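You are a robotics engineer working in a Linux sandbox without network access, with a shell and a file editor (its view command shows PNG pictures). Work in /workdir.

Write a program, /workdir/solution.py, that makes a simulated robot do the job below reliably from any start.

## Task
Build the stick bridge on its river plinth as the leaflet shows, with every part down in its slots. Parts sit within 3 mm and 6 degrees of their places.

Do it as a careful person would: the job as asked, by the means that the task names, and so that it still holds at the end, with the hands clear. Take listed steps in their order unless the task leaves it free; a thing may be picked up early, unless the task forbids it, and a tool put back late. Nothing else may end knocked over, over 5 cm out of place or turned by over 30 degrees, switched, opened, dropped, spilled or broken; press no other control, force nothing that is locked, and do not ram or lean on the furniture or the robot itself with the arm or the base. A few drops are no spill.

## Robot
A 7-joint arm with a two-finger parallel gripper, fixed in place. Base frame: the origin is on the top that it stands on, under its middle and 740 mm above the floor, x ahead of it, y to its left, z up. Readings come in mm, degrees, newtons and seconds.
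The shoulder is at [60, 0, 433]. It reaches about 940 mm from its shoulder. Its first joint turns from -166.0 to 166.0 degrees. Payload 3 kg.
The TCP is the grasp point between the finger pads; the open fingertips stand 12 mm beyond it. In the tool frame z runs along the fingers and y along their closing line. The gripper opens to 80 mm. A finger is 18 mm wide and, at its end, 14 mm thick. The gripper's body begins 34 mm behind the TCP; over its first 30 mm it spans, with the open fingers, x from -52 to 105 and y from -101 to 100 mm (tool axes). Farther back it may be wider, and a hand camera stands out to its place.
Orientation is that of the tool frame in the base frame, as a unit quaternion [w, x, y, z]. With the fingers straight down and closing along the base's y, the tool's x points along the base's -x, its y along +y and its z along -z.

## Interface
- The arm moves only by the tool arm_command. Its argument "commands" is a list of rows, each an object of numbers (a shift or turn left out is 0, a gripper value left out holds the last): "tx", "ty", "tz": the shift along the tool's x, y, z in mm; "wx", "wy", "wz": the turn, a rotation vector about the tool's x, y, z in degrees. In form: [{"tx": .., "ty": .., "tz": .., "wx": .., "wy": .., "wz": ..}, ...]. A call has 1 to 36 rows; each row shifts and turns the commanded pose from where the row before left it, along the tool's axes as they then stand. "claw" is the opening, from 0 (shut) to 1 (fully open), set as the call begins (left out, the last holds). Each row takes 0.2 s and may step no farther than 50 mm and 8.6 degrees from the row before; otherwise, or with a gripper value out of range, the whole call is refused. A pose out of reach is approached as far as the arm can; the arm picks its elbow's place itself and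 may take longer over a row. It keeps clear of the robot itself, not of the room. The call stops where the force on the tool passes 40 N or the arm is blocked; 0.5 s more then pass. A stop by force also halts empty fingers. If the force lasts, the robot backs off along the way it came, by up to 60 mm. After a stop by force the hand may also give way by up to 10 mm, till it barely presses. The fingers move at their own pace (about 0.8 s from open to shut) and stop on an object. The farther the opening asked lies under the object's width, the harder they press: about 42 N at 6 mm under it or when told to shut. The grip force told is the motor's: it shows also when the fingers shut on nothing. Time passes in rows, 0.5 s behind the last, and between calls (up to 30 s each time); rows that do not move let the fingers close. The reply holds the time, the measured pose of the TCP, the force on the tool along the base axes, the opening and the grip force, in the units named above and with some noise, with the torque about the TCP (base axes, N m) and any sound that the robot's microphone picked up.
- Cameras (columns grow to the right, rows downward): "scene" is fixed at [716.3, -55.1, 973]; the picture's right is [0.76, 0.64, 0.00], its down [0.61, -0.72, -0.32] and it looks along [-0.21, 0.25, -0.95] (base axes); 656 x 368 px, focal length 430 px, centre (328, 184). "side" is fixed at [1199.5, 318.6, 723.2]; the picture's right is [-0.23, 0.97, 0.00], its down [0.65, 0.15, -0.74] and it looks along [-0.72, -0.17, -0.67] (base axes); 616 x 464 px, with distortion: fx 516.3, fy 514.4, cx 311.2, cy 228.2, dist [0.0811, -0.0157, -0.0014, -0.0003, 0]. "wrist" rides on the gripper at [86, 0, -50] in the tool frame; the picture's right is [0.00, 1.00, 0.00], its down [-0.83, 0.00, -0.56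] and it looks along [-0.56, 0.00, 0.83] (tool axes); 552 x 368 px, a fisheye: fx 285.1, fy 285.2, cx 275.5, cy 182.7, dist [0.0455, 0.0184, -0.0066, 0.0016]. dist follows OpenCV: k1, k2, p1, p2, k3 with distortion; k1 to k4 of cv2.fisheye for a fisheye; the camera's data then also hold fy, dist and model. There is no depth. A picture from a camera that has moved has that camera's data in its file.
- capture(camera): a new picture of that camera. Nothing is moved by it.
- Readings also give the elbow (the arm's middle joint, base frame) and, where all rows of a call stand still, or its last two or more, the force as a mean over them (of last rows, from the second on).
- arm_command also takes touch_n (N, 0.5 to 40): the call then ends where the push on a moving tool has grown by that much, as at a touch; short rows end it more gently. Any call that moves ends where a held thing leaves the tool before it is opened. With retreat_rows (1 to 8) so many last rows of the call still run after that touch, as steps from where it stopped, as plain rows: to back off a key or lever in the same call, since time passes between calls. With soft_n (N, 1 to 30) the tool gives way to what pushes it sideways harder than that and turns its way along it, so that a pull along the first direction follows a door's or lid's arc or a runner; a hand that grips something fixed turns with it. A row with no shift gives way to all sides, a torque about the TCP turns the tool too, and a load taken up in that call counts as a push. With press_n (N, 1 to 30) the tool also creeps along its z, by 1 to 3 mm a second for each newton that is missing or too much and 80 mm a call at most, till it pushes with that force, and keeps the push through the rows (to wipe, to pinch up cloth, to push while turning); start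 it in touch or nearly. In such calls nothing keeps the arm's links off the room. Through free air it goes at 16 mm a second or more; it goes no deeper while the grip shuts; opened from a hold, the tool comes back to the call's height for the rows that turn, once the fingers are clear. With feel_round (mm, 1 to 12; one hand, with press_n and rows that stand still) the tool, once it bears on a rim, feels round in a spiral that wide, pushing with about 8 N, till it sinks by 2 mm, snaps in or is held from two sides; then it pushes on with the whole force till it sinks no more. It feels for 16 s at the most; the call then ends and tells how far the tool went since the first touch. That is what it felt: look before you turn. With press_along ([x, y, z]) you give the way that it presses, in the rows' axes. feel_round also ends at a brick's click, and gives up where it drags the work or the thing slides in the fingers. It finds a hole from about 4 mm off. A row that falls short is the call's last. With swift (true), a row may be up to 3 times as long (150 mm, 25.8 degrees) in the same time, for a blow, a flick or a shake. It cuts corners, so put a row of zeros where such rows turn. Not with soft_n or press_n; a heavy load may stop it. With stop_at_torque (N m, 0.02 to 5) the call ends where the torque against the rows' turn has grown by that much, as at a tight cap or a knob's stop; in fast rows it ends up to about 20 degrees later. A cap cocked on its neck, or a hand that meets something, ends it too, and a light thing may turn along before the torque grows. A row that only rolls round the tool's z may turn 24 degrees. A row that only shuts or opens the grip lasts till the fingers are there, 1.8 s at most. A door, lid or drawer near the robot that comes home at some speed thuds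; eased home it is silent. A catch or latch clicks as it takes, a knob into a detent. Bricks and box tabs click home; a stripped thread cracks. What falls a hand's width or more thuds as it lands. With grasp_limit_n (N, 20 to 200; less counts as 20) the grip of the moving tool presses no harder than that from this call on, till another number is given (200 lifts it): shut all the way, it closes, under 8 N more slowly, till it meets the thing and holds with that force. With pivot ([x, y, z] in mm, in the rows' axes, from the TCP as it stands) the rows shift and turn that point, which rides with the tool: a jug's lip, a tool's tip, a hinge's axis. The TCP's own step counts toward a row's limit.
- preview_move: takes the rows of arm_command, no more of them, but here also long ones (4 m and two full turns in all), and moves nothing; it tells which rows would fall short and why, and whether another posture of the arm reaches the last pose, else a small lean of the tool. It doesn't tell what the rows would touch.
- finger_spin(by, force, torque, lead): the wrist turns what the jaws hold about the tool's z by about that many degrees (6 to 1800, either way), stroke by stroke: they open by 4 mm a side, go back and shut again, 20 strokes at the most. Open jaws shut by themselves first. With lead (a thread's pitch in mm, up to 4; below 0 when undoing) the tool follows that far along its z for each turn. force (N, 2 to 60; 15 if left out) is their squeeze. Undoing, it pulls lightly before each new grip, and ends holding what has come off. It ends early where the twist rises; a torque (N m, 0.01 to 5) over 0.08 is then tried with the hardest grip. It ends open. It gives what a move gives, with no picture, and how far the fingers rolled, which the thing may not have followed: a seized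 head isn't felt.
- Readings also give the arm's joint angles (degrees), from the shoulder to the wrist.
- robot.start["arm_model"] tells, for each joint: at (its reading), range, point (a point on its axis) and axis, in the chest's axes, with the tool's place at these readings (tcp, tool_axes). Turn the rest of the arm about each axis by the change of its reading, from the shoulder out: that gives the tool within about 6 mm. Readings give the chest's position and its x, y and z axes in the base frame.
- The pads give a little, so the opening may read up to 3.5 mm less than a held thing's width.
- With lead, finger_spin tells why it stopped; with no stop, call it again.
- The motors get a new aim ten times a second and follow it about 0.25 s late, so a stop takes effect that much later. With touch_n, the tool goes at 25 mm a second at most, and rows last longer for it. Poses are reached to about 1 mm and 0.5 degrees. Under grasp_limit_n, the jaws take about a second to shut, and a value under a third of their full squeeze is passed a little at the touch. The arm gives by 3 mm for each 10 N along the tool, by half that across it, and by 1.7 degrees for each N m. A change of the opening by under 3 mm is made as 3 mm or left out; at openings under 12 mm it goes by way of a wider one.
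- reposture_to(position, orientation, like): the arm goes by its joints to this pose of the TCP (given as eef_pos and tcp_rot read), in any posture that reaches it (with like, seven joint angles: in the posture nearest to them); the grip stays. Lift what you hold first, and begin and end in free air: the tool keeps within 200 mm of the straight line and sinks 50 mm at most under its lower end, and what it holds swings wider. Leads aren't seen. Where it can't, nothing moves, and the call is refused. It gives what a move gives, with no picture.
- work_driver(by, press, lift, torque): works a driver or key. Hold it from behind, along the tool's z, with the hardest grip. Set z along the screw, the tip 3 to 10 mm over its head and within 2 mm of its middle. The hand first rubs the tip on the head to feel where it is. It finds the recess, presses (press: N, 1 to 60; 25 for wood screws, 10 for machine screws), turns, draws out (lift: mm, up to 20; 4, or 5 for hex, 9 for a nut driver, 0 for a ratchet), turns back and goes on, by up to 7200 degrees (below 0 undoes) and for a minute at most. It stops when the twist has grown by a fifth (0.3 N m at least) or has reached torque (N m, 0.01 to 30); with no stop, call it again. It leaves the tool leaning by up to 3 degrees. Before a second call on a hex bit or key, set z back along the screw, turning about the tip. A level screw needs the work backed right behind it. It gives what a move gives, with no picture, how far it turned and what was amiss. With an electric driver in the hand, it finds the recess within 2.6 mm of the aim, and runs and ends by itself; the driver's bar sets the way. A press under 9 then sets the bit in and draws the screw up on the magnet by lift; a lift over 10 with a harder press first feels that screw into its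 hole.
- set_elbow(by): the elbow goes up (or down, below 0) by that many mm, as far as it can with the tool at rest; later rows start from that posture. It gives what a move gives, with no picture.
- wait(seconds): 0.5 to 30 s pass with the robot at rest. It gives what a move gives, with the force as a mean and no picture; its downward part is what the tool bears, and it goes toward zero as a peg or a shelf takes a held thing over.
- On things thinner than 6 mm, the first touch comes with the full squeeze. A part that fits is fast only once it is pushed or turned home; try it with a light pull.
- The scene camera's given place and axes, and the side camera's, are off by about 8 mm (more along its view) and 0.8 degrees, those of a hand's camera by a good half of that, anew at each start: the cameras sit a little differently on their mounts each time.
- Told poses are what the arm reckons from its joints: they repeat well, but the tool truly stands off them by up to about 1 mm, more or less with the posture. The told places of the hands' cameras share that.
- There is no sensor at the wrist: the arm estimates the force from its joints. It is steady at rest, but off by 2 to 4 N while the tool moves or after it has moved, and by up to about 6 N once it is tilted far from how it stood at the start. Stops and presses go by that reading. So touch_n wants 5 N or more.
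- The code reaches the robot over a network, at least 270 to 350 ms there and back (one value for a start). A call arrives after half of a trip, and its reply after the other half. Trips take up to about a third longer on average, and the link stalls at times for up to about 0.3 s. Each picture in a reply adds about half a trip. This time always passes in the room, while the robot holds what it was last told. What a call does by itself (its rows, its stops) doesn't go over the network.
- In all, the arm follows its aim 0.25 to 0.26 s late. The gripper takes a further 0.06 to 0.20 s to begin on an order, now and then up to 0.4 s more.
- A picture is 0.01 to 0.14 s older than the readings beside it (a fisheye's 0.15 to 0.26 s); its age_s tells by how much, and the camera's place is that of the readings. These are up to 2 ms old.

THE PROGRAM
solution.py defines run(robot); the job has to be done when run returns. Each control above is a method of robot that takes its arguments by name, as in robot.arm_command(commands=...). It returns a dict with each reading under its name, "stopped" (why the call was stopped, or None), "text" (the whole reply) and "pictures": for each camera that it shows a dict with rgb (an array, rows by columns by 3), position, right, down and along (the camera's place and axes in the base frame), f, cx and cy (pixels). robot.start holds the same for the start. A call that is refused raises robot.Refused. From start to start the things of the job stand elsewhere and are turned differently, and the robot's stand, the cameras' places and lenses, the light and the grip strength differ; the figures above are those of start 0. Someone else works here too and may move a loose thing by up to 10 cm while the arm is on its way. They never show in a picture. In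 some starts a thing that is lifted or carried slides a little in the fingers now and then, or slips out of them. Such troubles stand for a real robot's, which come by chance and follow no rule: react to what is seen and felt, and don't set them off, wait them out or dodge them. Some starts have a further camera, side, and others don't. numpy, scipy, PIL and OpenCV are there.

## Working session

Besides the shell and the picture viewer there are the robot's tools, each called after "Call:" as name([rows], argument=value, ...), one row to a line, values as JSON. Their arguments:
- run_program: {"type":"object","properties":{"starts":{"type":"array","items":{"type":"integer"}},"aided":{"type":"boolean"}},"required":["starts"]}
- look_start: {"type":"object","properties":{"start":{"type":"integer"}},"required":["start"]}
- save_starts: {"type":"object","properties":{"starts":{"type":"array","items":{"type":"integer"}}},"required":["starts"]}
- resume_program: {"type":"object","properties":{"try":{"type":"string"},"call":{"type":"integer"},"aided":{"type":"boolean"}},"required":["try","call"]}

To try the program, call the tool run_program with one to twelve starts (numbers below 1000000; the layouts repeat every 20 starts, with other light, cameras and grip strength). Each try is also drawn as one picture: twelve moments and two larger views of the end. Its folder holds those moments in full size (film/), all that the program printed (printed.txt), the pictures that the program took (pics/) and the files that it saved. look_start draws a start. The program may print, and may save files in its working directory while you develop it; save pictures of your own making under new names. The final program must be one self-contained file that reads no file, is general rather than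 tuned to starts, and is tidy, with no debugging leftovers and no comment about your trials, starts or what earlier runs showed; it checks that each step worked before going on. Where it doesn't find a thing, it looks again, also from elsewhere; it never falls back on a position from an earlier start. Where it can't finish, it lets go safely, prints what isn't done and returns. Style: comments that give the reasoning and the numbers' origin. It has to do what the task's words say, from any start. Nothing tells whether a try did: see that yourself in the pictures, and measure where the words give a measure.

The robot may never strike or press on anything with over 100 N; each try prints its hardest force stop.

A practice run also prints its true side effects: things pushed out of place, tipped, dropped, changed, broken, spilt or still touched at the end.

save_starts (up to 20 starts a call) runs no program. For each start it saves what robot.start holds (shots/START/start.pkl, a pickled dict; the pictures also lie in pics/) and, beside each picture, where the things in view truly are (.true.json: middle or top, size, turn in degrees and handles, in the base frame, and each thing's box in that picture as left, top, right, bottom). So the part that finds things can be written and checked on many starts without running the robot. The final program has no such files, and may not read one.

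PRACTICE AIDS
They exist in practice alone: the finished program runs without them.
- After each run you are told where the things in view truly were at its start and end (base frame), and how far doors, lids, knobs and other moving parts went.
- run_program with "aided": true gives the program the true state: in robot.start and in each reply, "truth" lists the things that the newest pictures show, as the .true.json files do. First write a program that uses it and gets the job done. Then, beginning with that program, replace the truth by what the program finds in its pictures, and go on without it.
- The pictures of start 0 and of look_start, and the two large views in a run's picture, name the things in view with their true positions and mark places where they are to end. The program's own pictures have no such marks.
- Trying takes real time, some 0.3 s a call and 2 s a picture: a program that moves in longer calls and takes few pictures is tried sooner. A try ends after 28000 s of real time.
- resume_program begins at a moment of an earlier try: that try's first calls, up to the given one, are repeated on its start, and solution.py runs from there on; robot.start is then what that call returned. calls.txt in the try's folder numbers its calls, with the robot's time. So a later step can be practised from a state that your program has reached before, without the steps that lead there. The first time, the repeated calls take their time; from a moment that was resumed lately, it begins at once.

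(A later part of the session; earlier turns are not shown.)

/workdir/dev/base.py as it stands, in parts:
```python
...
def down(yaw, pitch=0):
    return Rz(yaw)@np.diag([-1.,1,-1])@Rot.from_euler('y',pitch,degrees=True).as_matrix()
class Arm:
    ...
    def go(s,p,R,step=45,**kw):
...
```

View /workdir/pics/a.png

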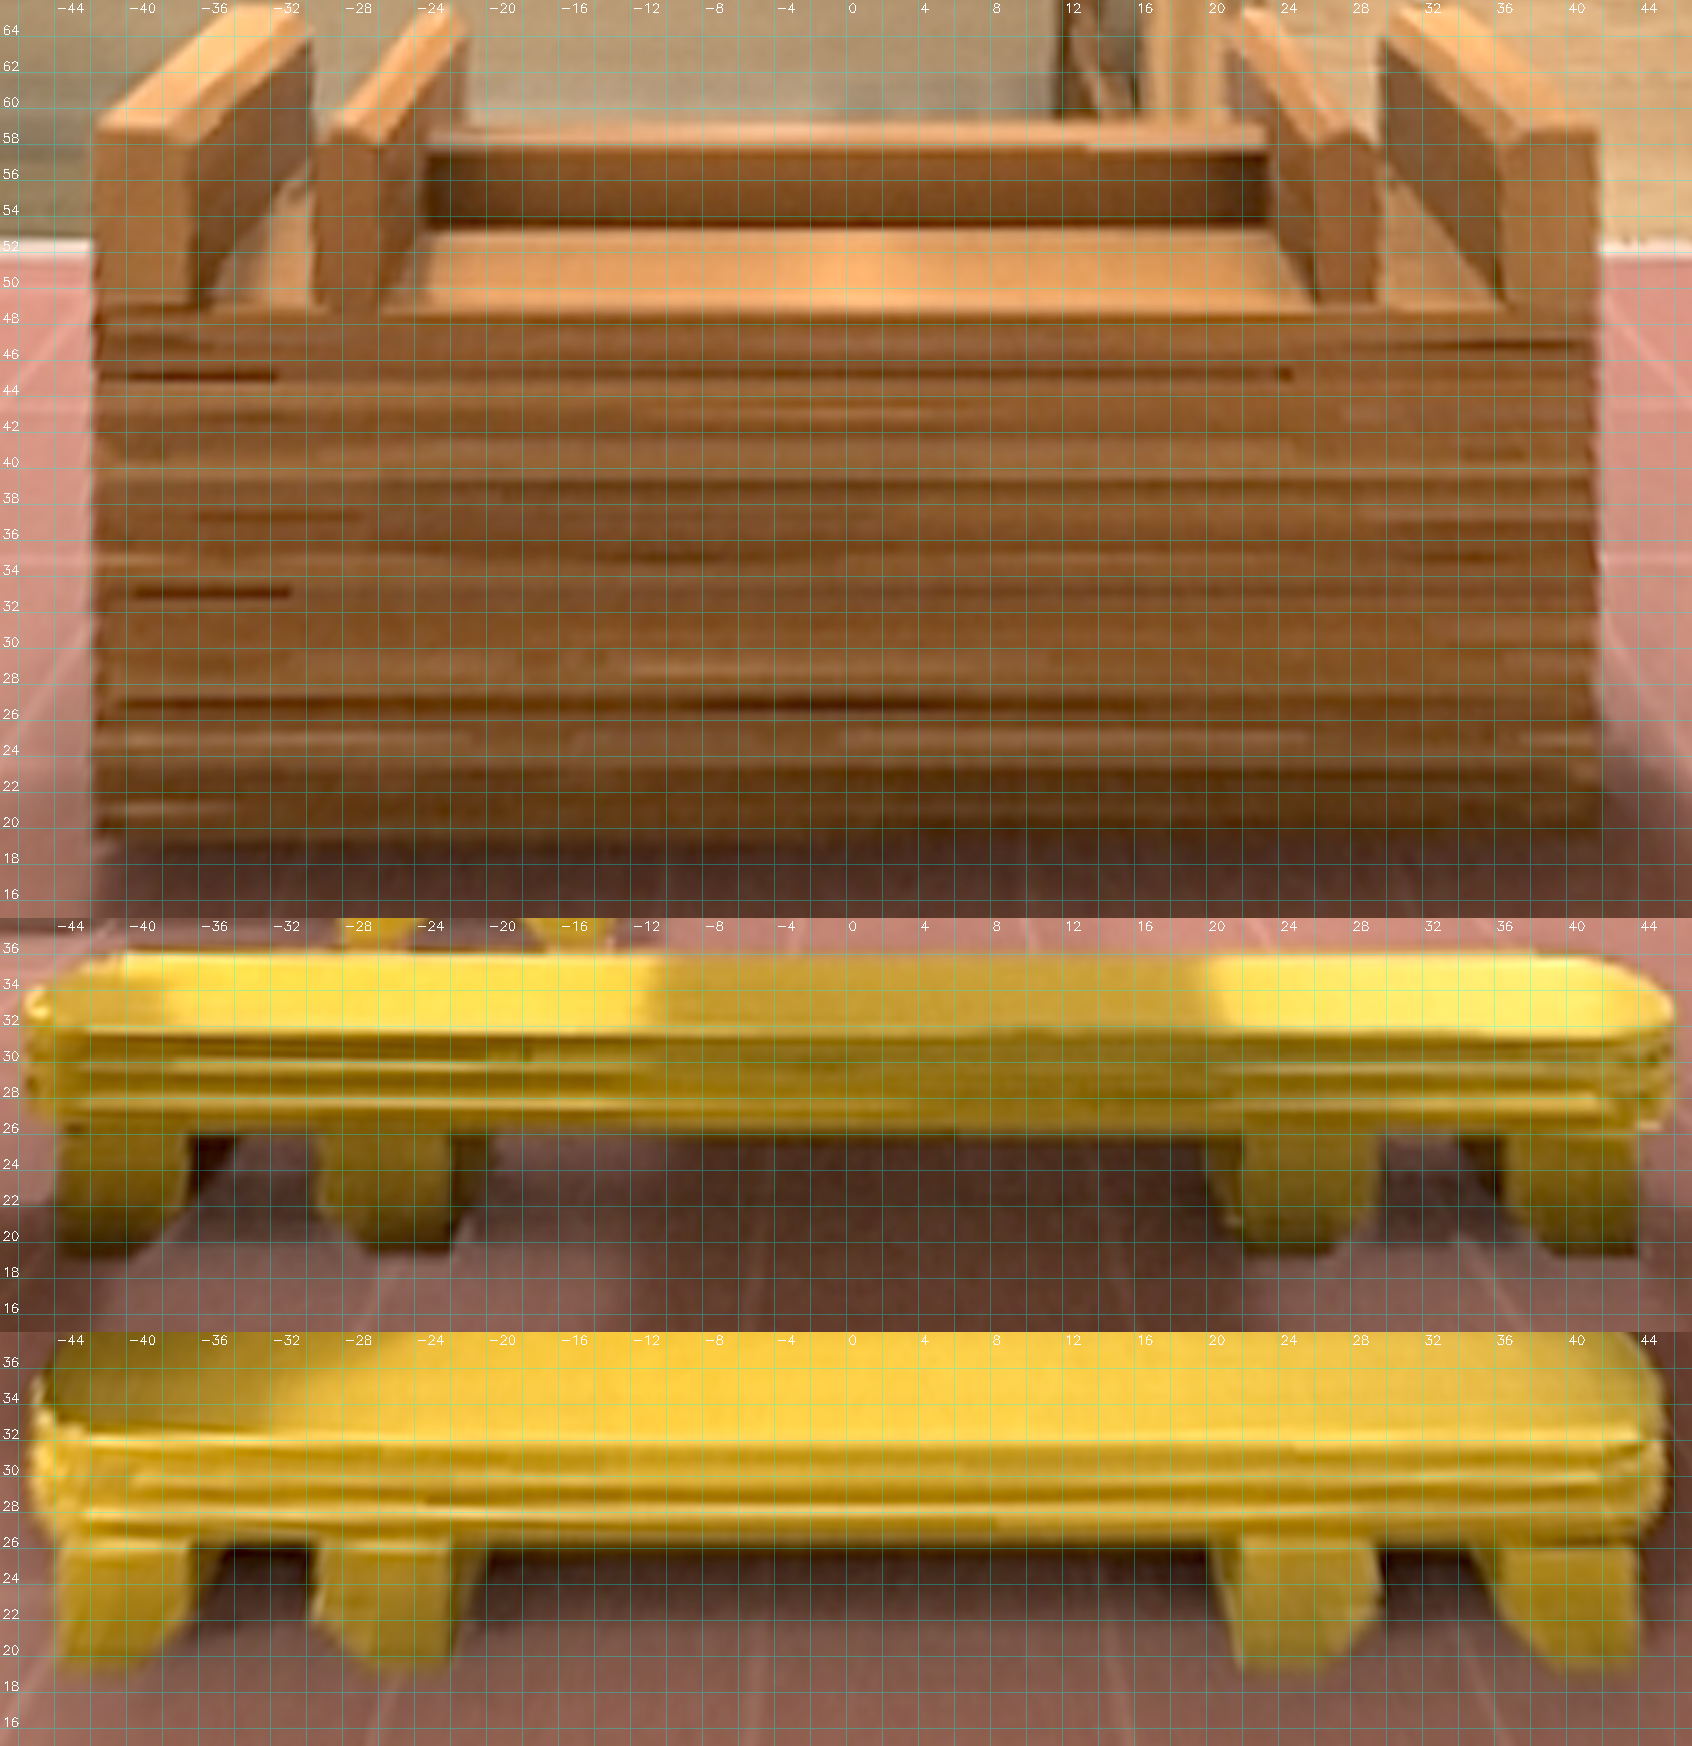

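View /workdir/pics/b.png

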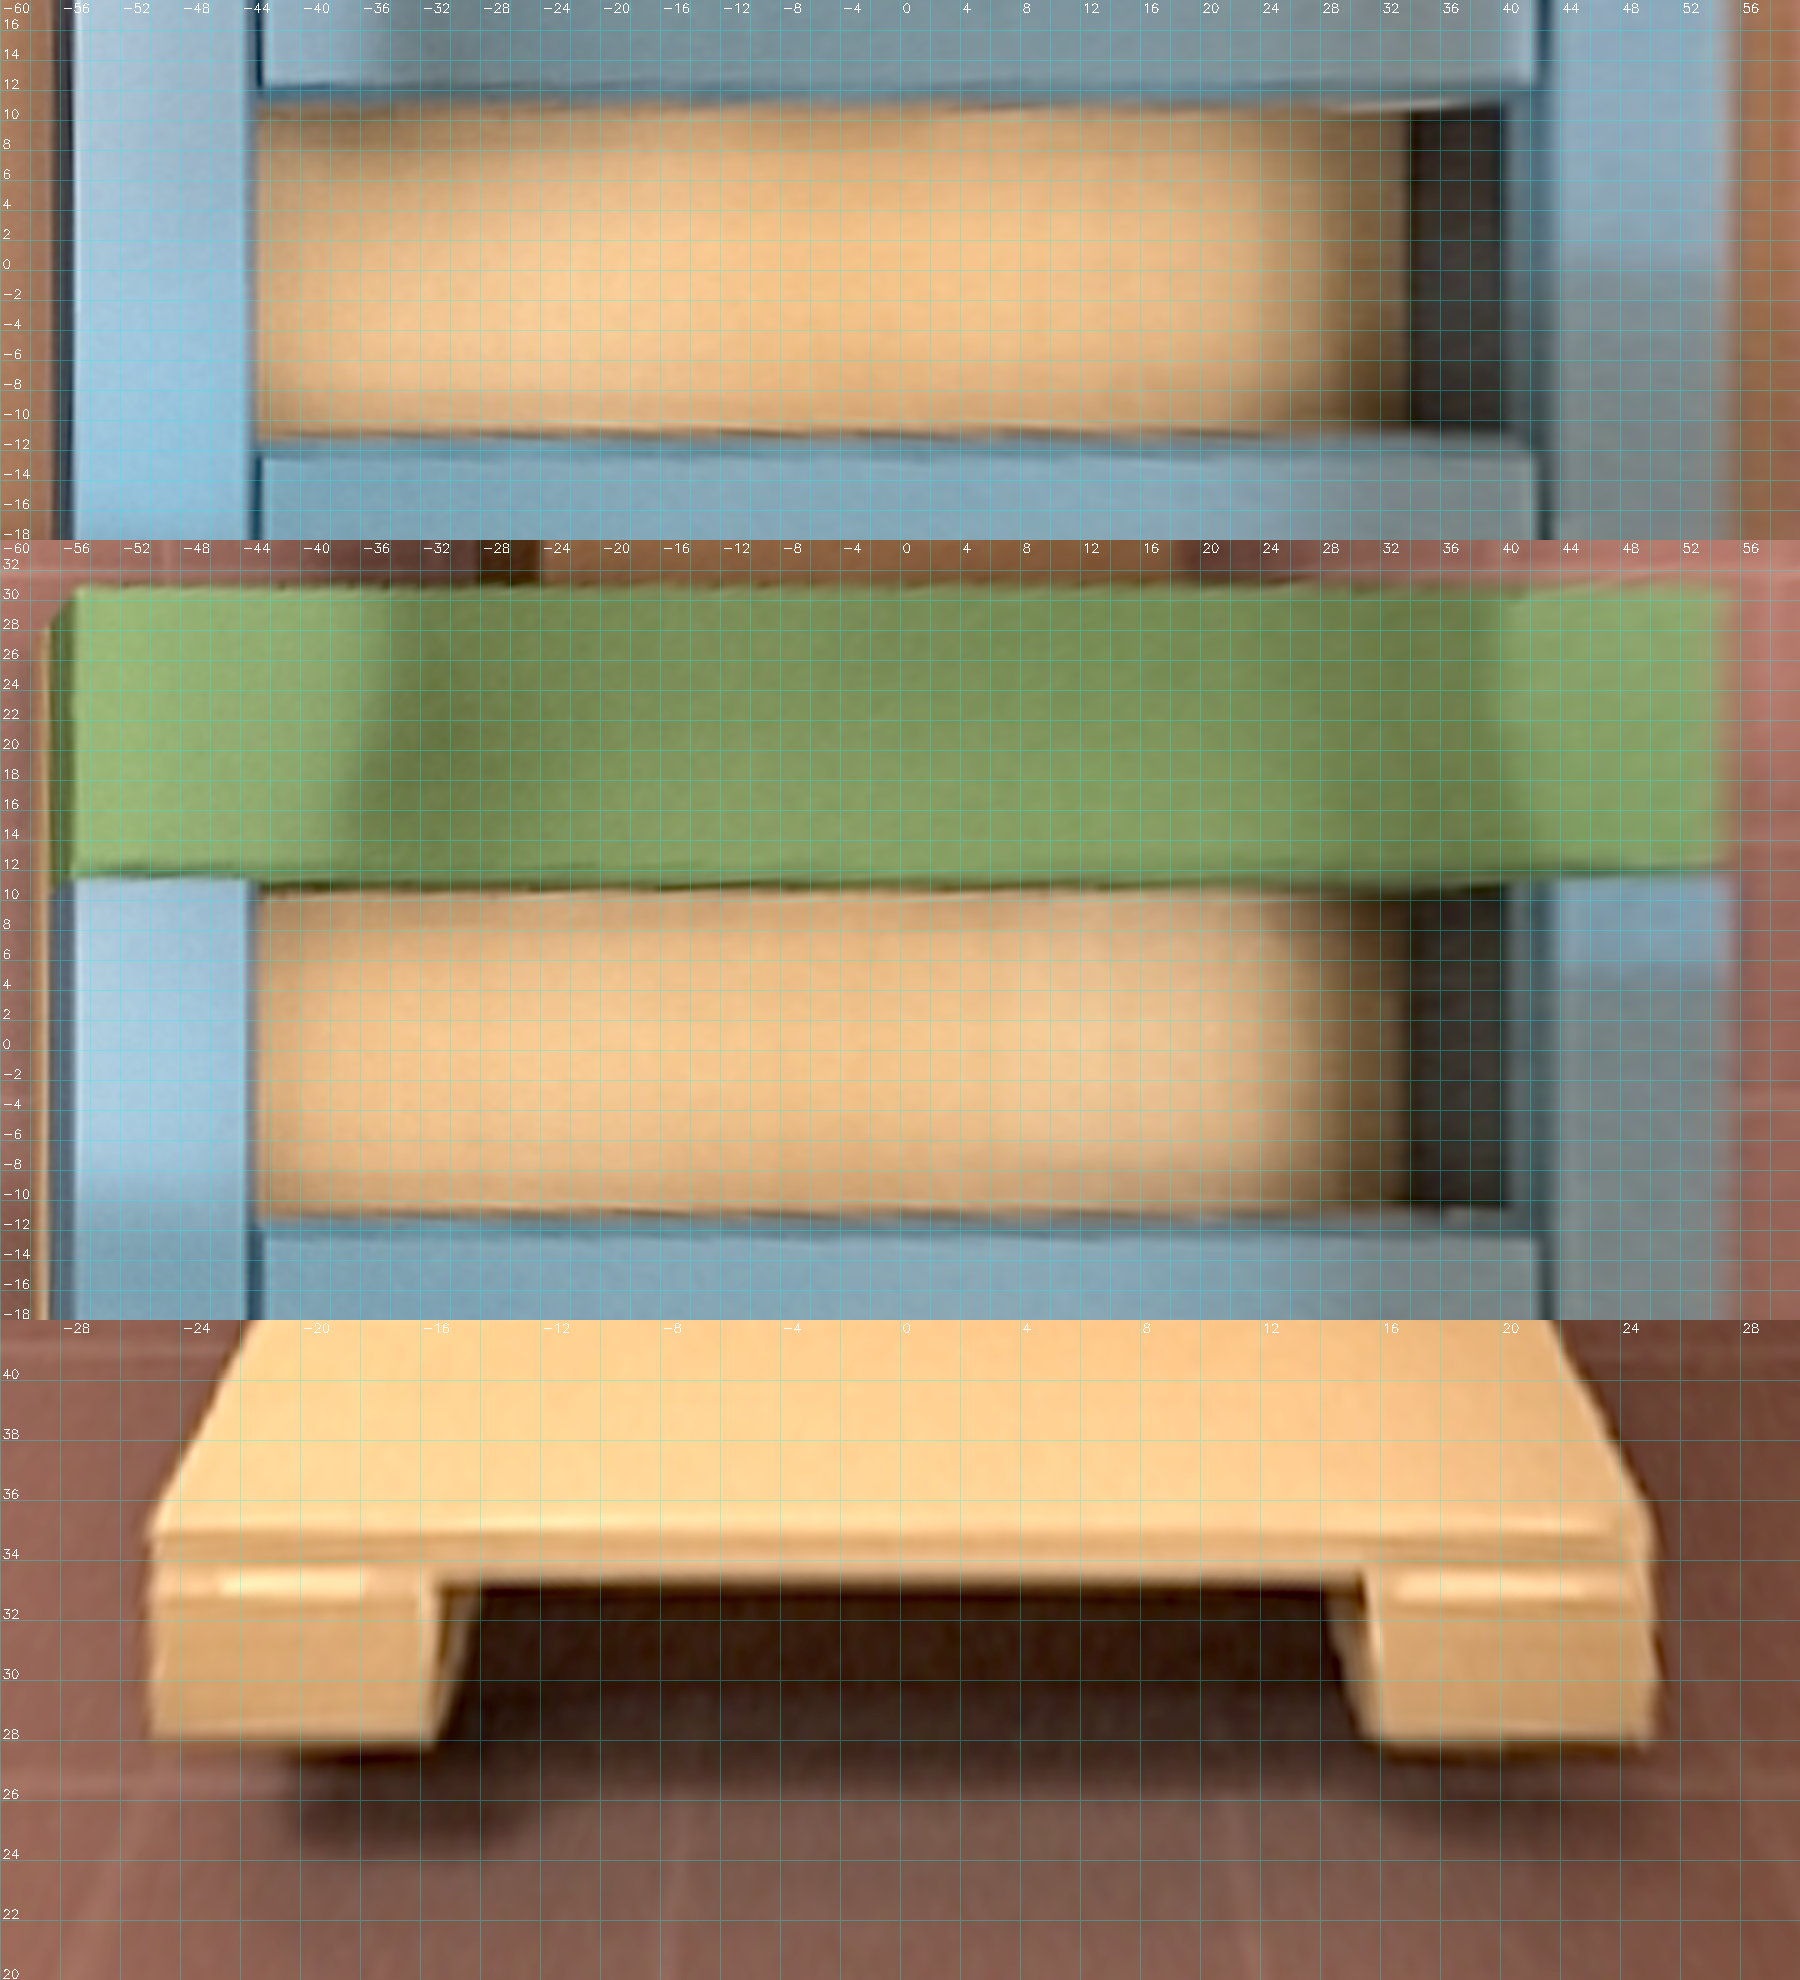

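```bash
cd /workdir; cat > dev/ex3.py <<'E'
def rows_of(p0,R0,ways):
    rows=[]
    for p,R in ways:
        p=np.array(p,float)
        t=R0.T@(p-p0); w=np.degrees(Rot.from_matrix(R0.T@R).as_rotvec())
        rows.append(dict(zip(('tx','ty','tz','wx','wy','wz'),map(float,[*t,*w])))); p0,R0=p,R
    return rows
def run(robot):
    a=Arm(robot)
    a.go([450,200,300],down(0))
    def test(x,y,z,yaw,pitch):
        r=robot.preview_move(commands=rows_of(a.p,a.R,[([450,200,150],down(yaw/2,0)),([450,200,150],down(yaw,pitch)),([x,y,z+60],down(yaw,pitch)),([x,y,z],down(yaw,pitch))]))
        print((x,y,z,yaw,pitch),r['text'].replace('\n',' | '))
    for x,y in ((199,66),(189,148),(281,56)):
        for yaw,pitch in ((-45,0),(135,0),(-45,30),(-15,30),(0,30),(0,0),(180,0),(-15,45)):
            test(x,y,33,yaw,pitch)
    test(236,205,33,-45,0);test(236,205,33,135,0);test(236,205,33,-45,20)
    for x,y in ((755,464),(766,383),(674,475)):
        for yaw,pitch in ((135,0),(135,30),(165,20),(180,20),(180,30),(180,40),(0,-20),(0,-10)):
            test(x,y,33,yaw,pitch)
E
cat dev/base.py dev/ex3.py > solution.py
```

```text
(no output)
```

Call:
run_program(starts=[3])

```text
start 3: the program ran to its end; ended at 18 s after 52 calls; force stops 0; side effects: none; picture: runs/005_start3/film.png
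truly, at the start (base frame, mm): bridge pier middle [466.0, 453.0, 39.0], turned -45.0 degrees; bridge pier middle [381.0, 368.0, 39.0], turned -45.0 degrees; bridge pier middle [296.0, 283.0, 39.0], turned -45.0 degrees; road deck middle [236.0, 205.0, 31.0], turned -45.0 degrees; road deck middle [338.0, 103.0, 31.0], turned -45.0 degrees; side truss middle [597.0, 457.0, 57.0], turned -45.0 degrees; side truss middle [643.0, 503.0, 57.0], turned -45.0 degrees; cross tie middle [189.0, 148.0, 26.0], turned -135.0 degrees; cross tie middle [281.0, 56.0, 26.0], turned -135.0 degrees; cross tie middle [199.0, 66.0, 26.0], turned -135.0 degrees; stick bridge leaflet middle [727.0, 155.0, 133.0], turned -140.0 degrees; river plinth middle [473.0, 276.0, 25.0], turned -135.0 degrees; red craft board middle [441.0, 308.0, 18.0], turned -135.0 degrees
truly, at the end (base frame, mm): bridge pier middle [466.0, 453.0, 39.0], turned -45.0 degrees; bridge pier middle [381.0, 368.0, 39.0], turned -45.0 degrees; bridge pier middle [296.0, 283.0, 39.0], turned -45.0 degrees; road deck middle [236.0, 205.0, 31.0], turned -45.0 degrees; road deck middle [338.0, 103.0, 31.0], turned -45.0 degrees; side truss middle [597.0, 457.0, 57.0], turned -45.0 degrees; side truss middle [643.0, 503.0, 57.0], turned -45.0 degrees; cross tie middle [189.0, 148.0, 26.0], turned -135.0 degrees; cross tie middle [281.0, 56.0, 26.0], turned -135.0 degrees; cross tie middle [199.0, 66.0, 26.0], turned -135.0 degrees; river plinth middle [473.0, 276.0, 25.0], turned -135.0 degrees; red craft board middle [441.0, 308.0, 18.0], turned -135.0 degrees; stick bridge leaflet middle [727.0, 155.0, 133.0], turned -140.0 degrees
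ery row is in reach
(281, 56, 33, 135, 0) every row is in reach
(281, 56, 33, -45, 30) every row is in reach
(281, 56, 33, -15, 30) every row is in reach
(281, 56, 33, 0, 30) every row is in reach
(281, 56, 33, 0, 0) every row is in reach
(281, 56, 33, 180, 0) every row is in reach
(281, 56, 33, -15, 45) every row is in reach
(236, 205, 33, -45, 0) every row is in reach
(236, 205, 33, 135, 0) every row is in reach
(236, 205, 33, -45, 20) every row is in reach
(755, 464, 33, 135, 0) would fall short: row 3, 4 (row 3: the arm is stretched; short by 40.0 mm and 0.0 degrees; no clear posture reaches the last pose from here)
(755, 464, 33, 135, 30) would fall short: row 3, 4 (row 3: the arm is stretched; short by 32.0 mm and 0.0 degrees; no clear posture reaches the last pose from here)
(755, 464, 33, 165, 20) would fall short: row 3, 4 (row 3: the arm is stretched; short by 4.0 mm and 0.0 degrees; no clear posture reaches the last pose from here)
(755, 464, 33, 180, 20) would fall short: row 4 (row 4: the arm is stretched; short by 34.0 mm and 0.0 degrees; no clear posture reaches the last pose from here)
(755, 464, 33, 180, 30) every row is in reach
(755, 464, 33, 180, 40) every row is in reach
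(755, 464, 33, 0, -20) would fall short: row 4 (row 4: the arm is stretched; short by 30.0 mm and 0.0 degrees; no clear posture reaches the last pose from here)
(755, 464, 33, 0, -10) would fall short: row 3, 4 (row 3: the arm is stretched; short by 14.0 mm and 0.0 degrees; no clear posture reaches the last pose from here)
(766, 383, 33, 135, 0) would fall short: row 3, 4 (row 3: the arm is stretched; short by 8.0 mm and 0.0 degrees; no clear posture reaches the last pose from here)
(766, 383, 33, 135, 30) would fall short: row 4 (row 4: the arm is stretched; short by 21.0 mm and 0.0 degrees; no clear posture reaches the last pose from here)
(766, 383, 33, 165, 20) every row is in reach
(766, 383, 33, 180, 20) every row is in reach
(766, 383, 33, 180, 30) every row is in reach
(766, 383, 33, 180, 40) every row is in reach
(766, 383, 33, 0, -20) every row is in reach
(766, 383, 33, 0, -10) every row is in reach
(674, 475, 33, 135, 0) every row is in reach
(674, 475, 33, 135, 30) every row is in reach
(674, 475, 33, 165, 20) every row is in reach
(674, 475, 33, 180, 20) every row is in reach
(674, 475, 33, 180, 30) every row is in reach
(674, 475, 33, 180, 40) every row is in reach
(674, 475, 33, 0, -20) every row is in reach
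(674, 475, 33, 0, -10) every row is in reach
```

```bash
cd /workdir; cat runs/005*/printed.txt | cut -c1-420 | head -40
```

```text
go [450. 200. 300.] err [-0.5 -0.9  0.1] [ 0.    0.   -0.11] None 2.4 [21.3, -6.6, 5.9, 148.1, 1.1, 38.5, 26.3] []
(199, 66, 33, -45, 0) would fall short: row 3, 4 (row 3: joint 4, 6 at its end (1 is at the shoulder); short by 62.0 mm and 0.0 degrees; no clear posture reaches the last pose from here; it does with the tool turned by [0.0, 30.0, 0.0] degrees about the base axes)
(199, 66, 33, 135, 0) would fall short: row 3, 4 (row 3: the arm would meet the robot's body; short by 48.0 mm and 0.0 degrees; no clear posture reaches the last pose from here; it does with the tool turned by [0.0, 30.0, 0.0] degrees about the base axes)
(199, 66, 33, -45, 30) would fall short: row 3, 4 (row 3: the arm would meet the robot's body; short by 29.0 mm and 0.0 degrees; no clear posture reaches the last pose from here; it does with the tool turned by [-9.0, 9.0, 7.0] degrees about the base axes)
(199, 66, 33, -15, 30) would fall short: row 4 (row 4: the arm would meet the robot's body; short by 41.0 mm and 0.0 degrees; another posture of the arm reaches the last pose)
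(199, 66, 33, 0, 30) would fall short: row 3, 4 (row 3: the arm would meet the robot's body; short by 8.0 mm and 0.0 degrees; no clear posture reaches the last pose from here; it does with the tool turned by [-13.0, 0.0, 7.0] degrees about the base axes)
(199, 66, 33, 0, 0) would fall short: row 3, 4 (row 3: the arm would meet the robot's body; short by 50.0 mm and 0.0 degrees; no clear posture reaches the last pose from here; it does with the tool turned by [-21.0, 21.0, 0.0] degrees about the base axes)
(199, 66, 33, 180, 0) would fall short: row 3, 4 (row 3: the arm would meet the robot's body; short by 5.0 mm and 0.0 degrees; no clear posture reaches the last pose from here; it does with the tool turned by [-11.0, 11.0, 0.0] degrees about the base axes)
(199, 66, 33, -15, 45) every row is in reach
(189, 148, 33, -45, 0) would fall short: row 3, 4 (row 3: joint 4, 6 at its end (1 is at the shoulder); short by 22.0 mm and 0.0 degrees; no clear posture reaches the last pose from here)
(189, 148, 33, 135, 0) would fall short: row 3, 4 (row 3: the arm would meet the robot's body; short by 16.0 mm and 0.0 degrees; no clear posture reaches the last pose from here)
(189, 148, 33, -45, 30) would fall short: row 3, 4 (row 3: the arm would meet the robot's body; short by 10.0 mm and 0.0 degrees; no clear posture reaches the last pose from here; it does with the tool turned by [-18.0, 18.0, 15.0] degrees about the base axes)
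(189, 148, 33, -15, 30) every row is in reach
(189, 148, 33, 0, 30) every row is in reach
(189, 148, 33, 0, 0) would fall short: row 4 (row 4: the arm would meet the robot's body; short by 22.0 mm and 0.0 degrees; no clear posture reaches the last pose from here; it does with the tool turned by [0.0, 15.0, 0.0] degrees about the base axes)
(189, 148, 33, 180, 0) would fall short: row 4 (row 4: the arm would meet the robot's body; short by 26.0 mm and 0.0 degrees; no clear posture reaches the last pose from here; it does with the tool turned by [0.0, 15.0, 0.0] degrees about the base axes)
(189, 148, 33, -15, 45) every row is in reach
(281, 56, 33, -45, 0) every row is in reach
(281, 56, 33, 135, 0) every row is in reach
(281, 56, 33, -45, 30) every row is in reach
(281, 56, 33, -15, 30) every row is in reach
(281, 56, 33, 0, 30) every row is in reach
(281, 56, 33, 0, 0) every row is in reach
(281, 56, 33, 180, 0) every row is in reach
(281, 56, 33, -15, 45) every row is in reach
(236, 205, 33, -45, 0) every row is in reach
(236, 205, 33, 135, 0) every row is in reach
(236, 205, 33, -45, 20) every row is in reach
(755, 464, 33, 135, 0) would fall short: row 3, 4 (row 3: the arm is stretched; short by 40.0 mm and 0.0 degrees; no clear posture reaches the last pose from here)
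(755, 464, 33, 135, 30) would fall short: row 3, 4 (row 3: the arm is stretched; short by 32.0 mm and 0.0 degrees; no clear posture reaches the last pose from here)
(755, 464, 33, 165, 20) would fall short: row 3, 4 (row 3: the arm is stretched; short by 4.0 mm and 0.0 degrees; no clear posture reaches the last pose from here)
(755, 464, 33, 180, 20) would fall short: row 4 (row 4: the arm is stretched; short by 34.0 mm and 0.0 degrees; no clear posture reaches the last pose from here)
(755, 464, 33, 180, 30) every row is in reach
(755, 464, 33, 180, 40) every row is in reach
(755, 464, 33, 0, -20) would fall short: row 4 (row 4: the arm is stretched; short by 30.0 mm and 0.0 degrees; no clear posture reaches the last pose from here)
(755, 464, 33, 0, -10) would fall short: row 3, 4 (row 3: the arm is stretched; short by 14.0 mm and 0.0 degrees; no clear posture reaches the last pose from here)
(766, 383, 33, 135, 0) would fall short: row 3, 4 (row 3: the arm is stretched; short by 8.0 mm and 0.0 degrees; no clear posture reaches the last pose from here)
(766, 383, 33, 135, 30) would fall short: row 4 (row 4: the arm is stretched; short by 21.0 mm and 0.0 degrees; no clear posture reaches the last pose from here)
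(766, 383, 33, 165, 20) every row is in reach
(766, 383, 33, 180, 20) every row is in reach
```

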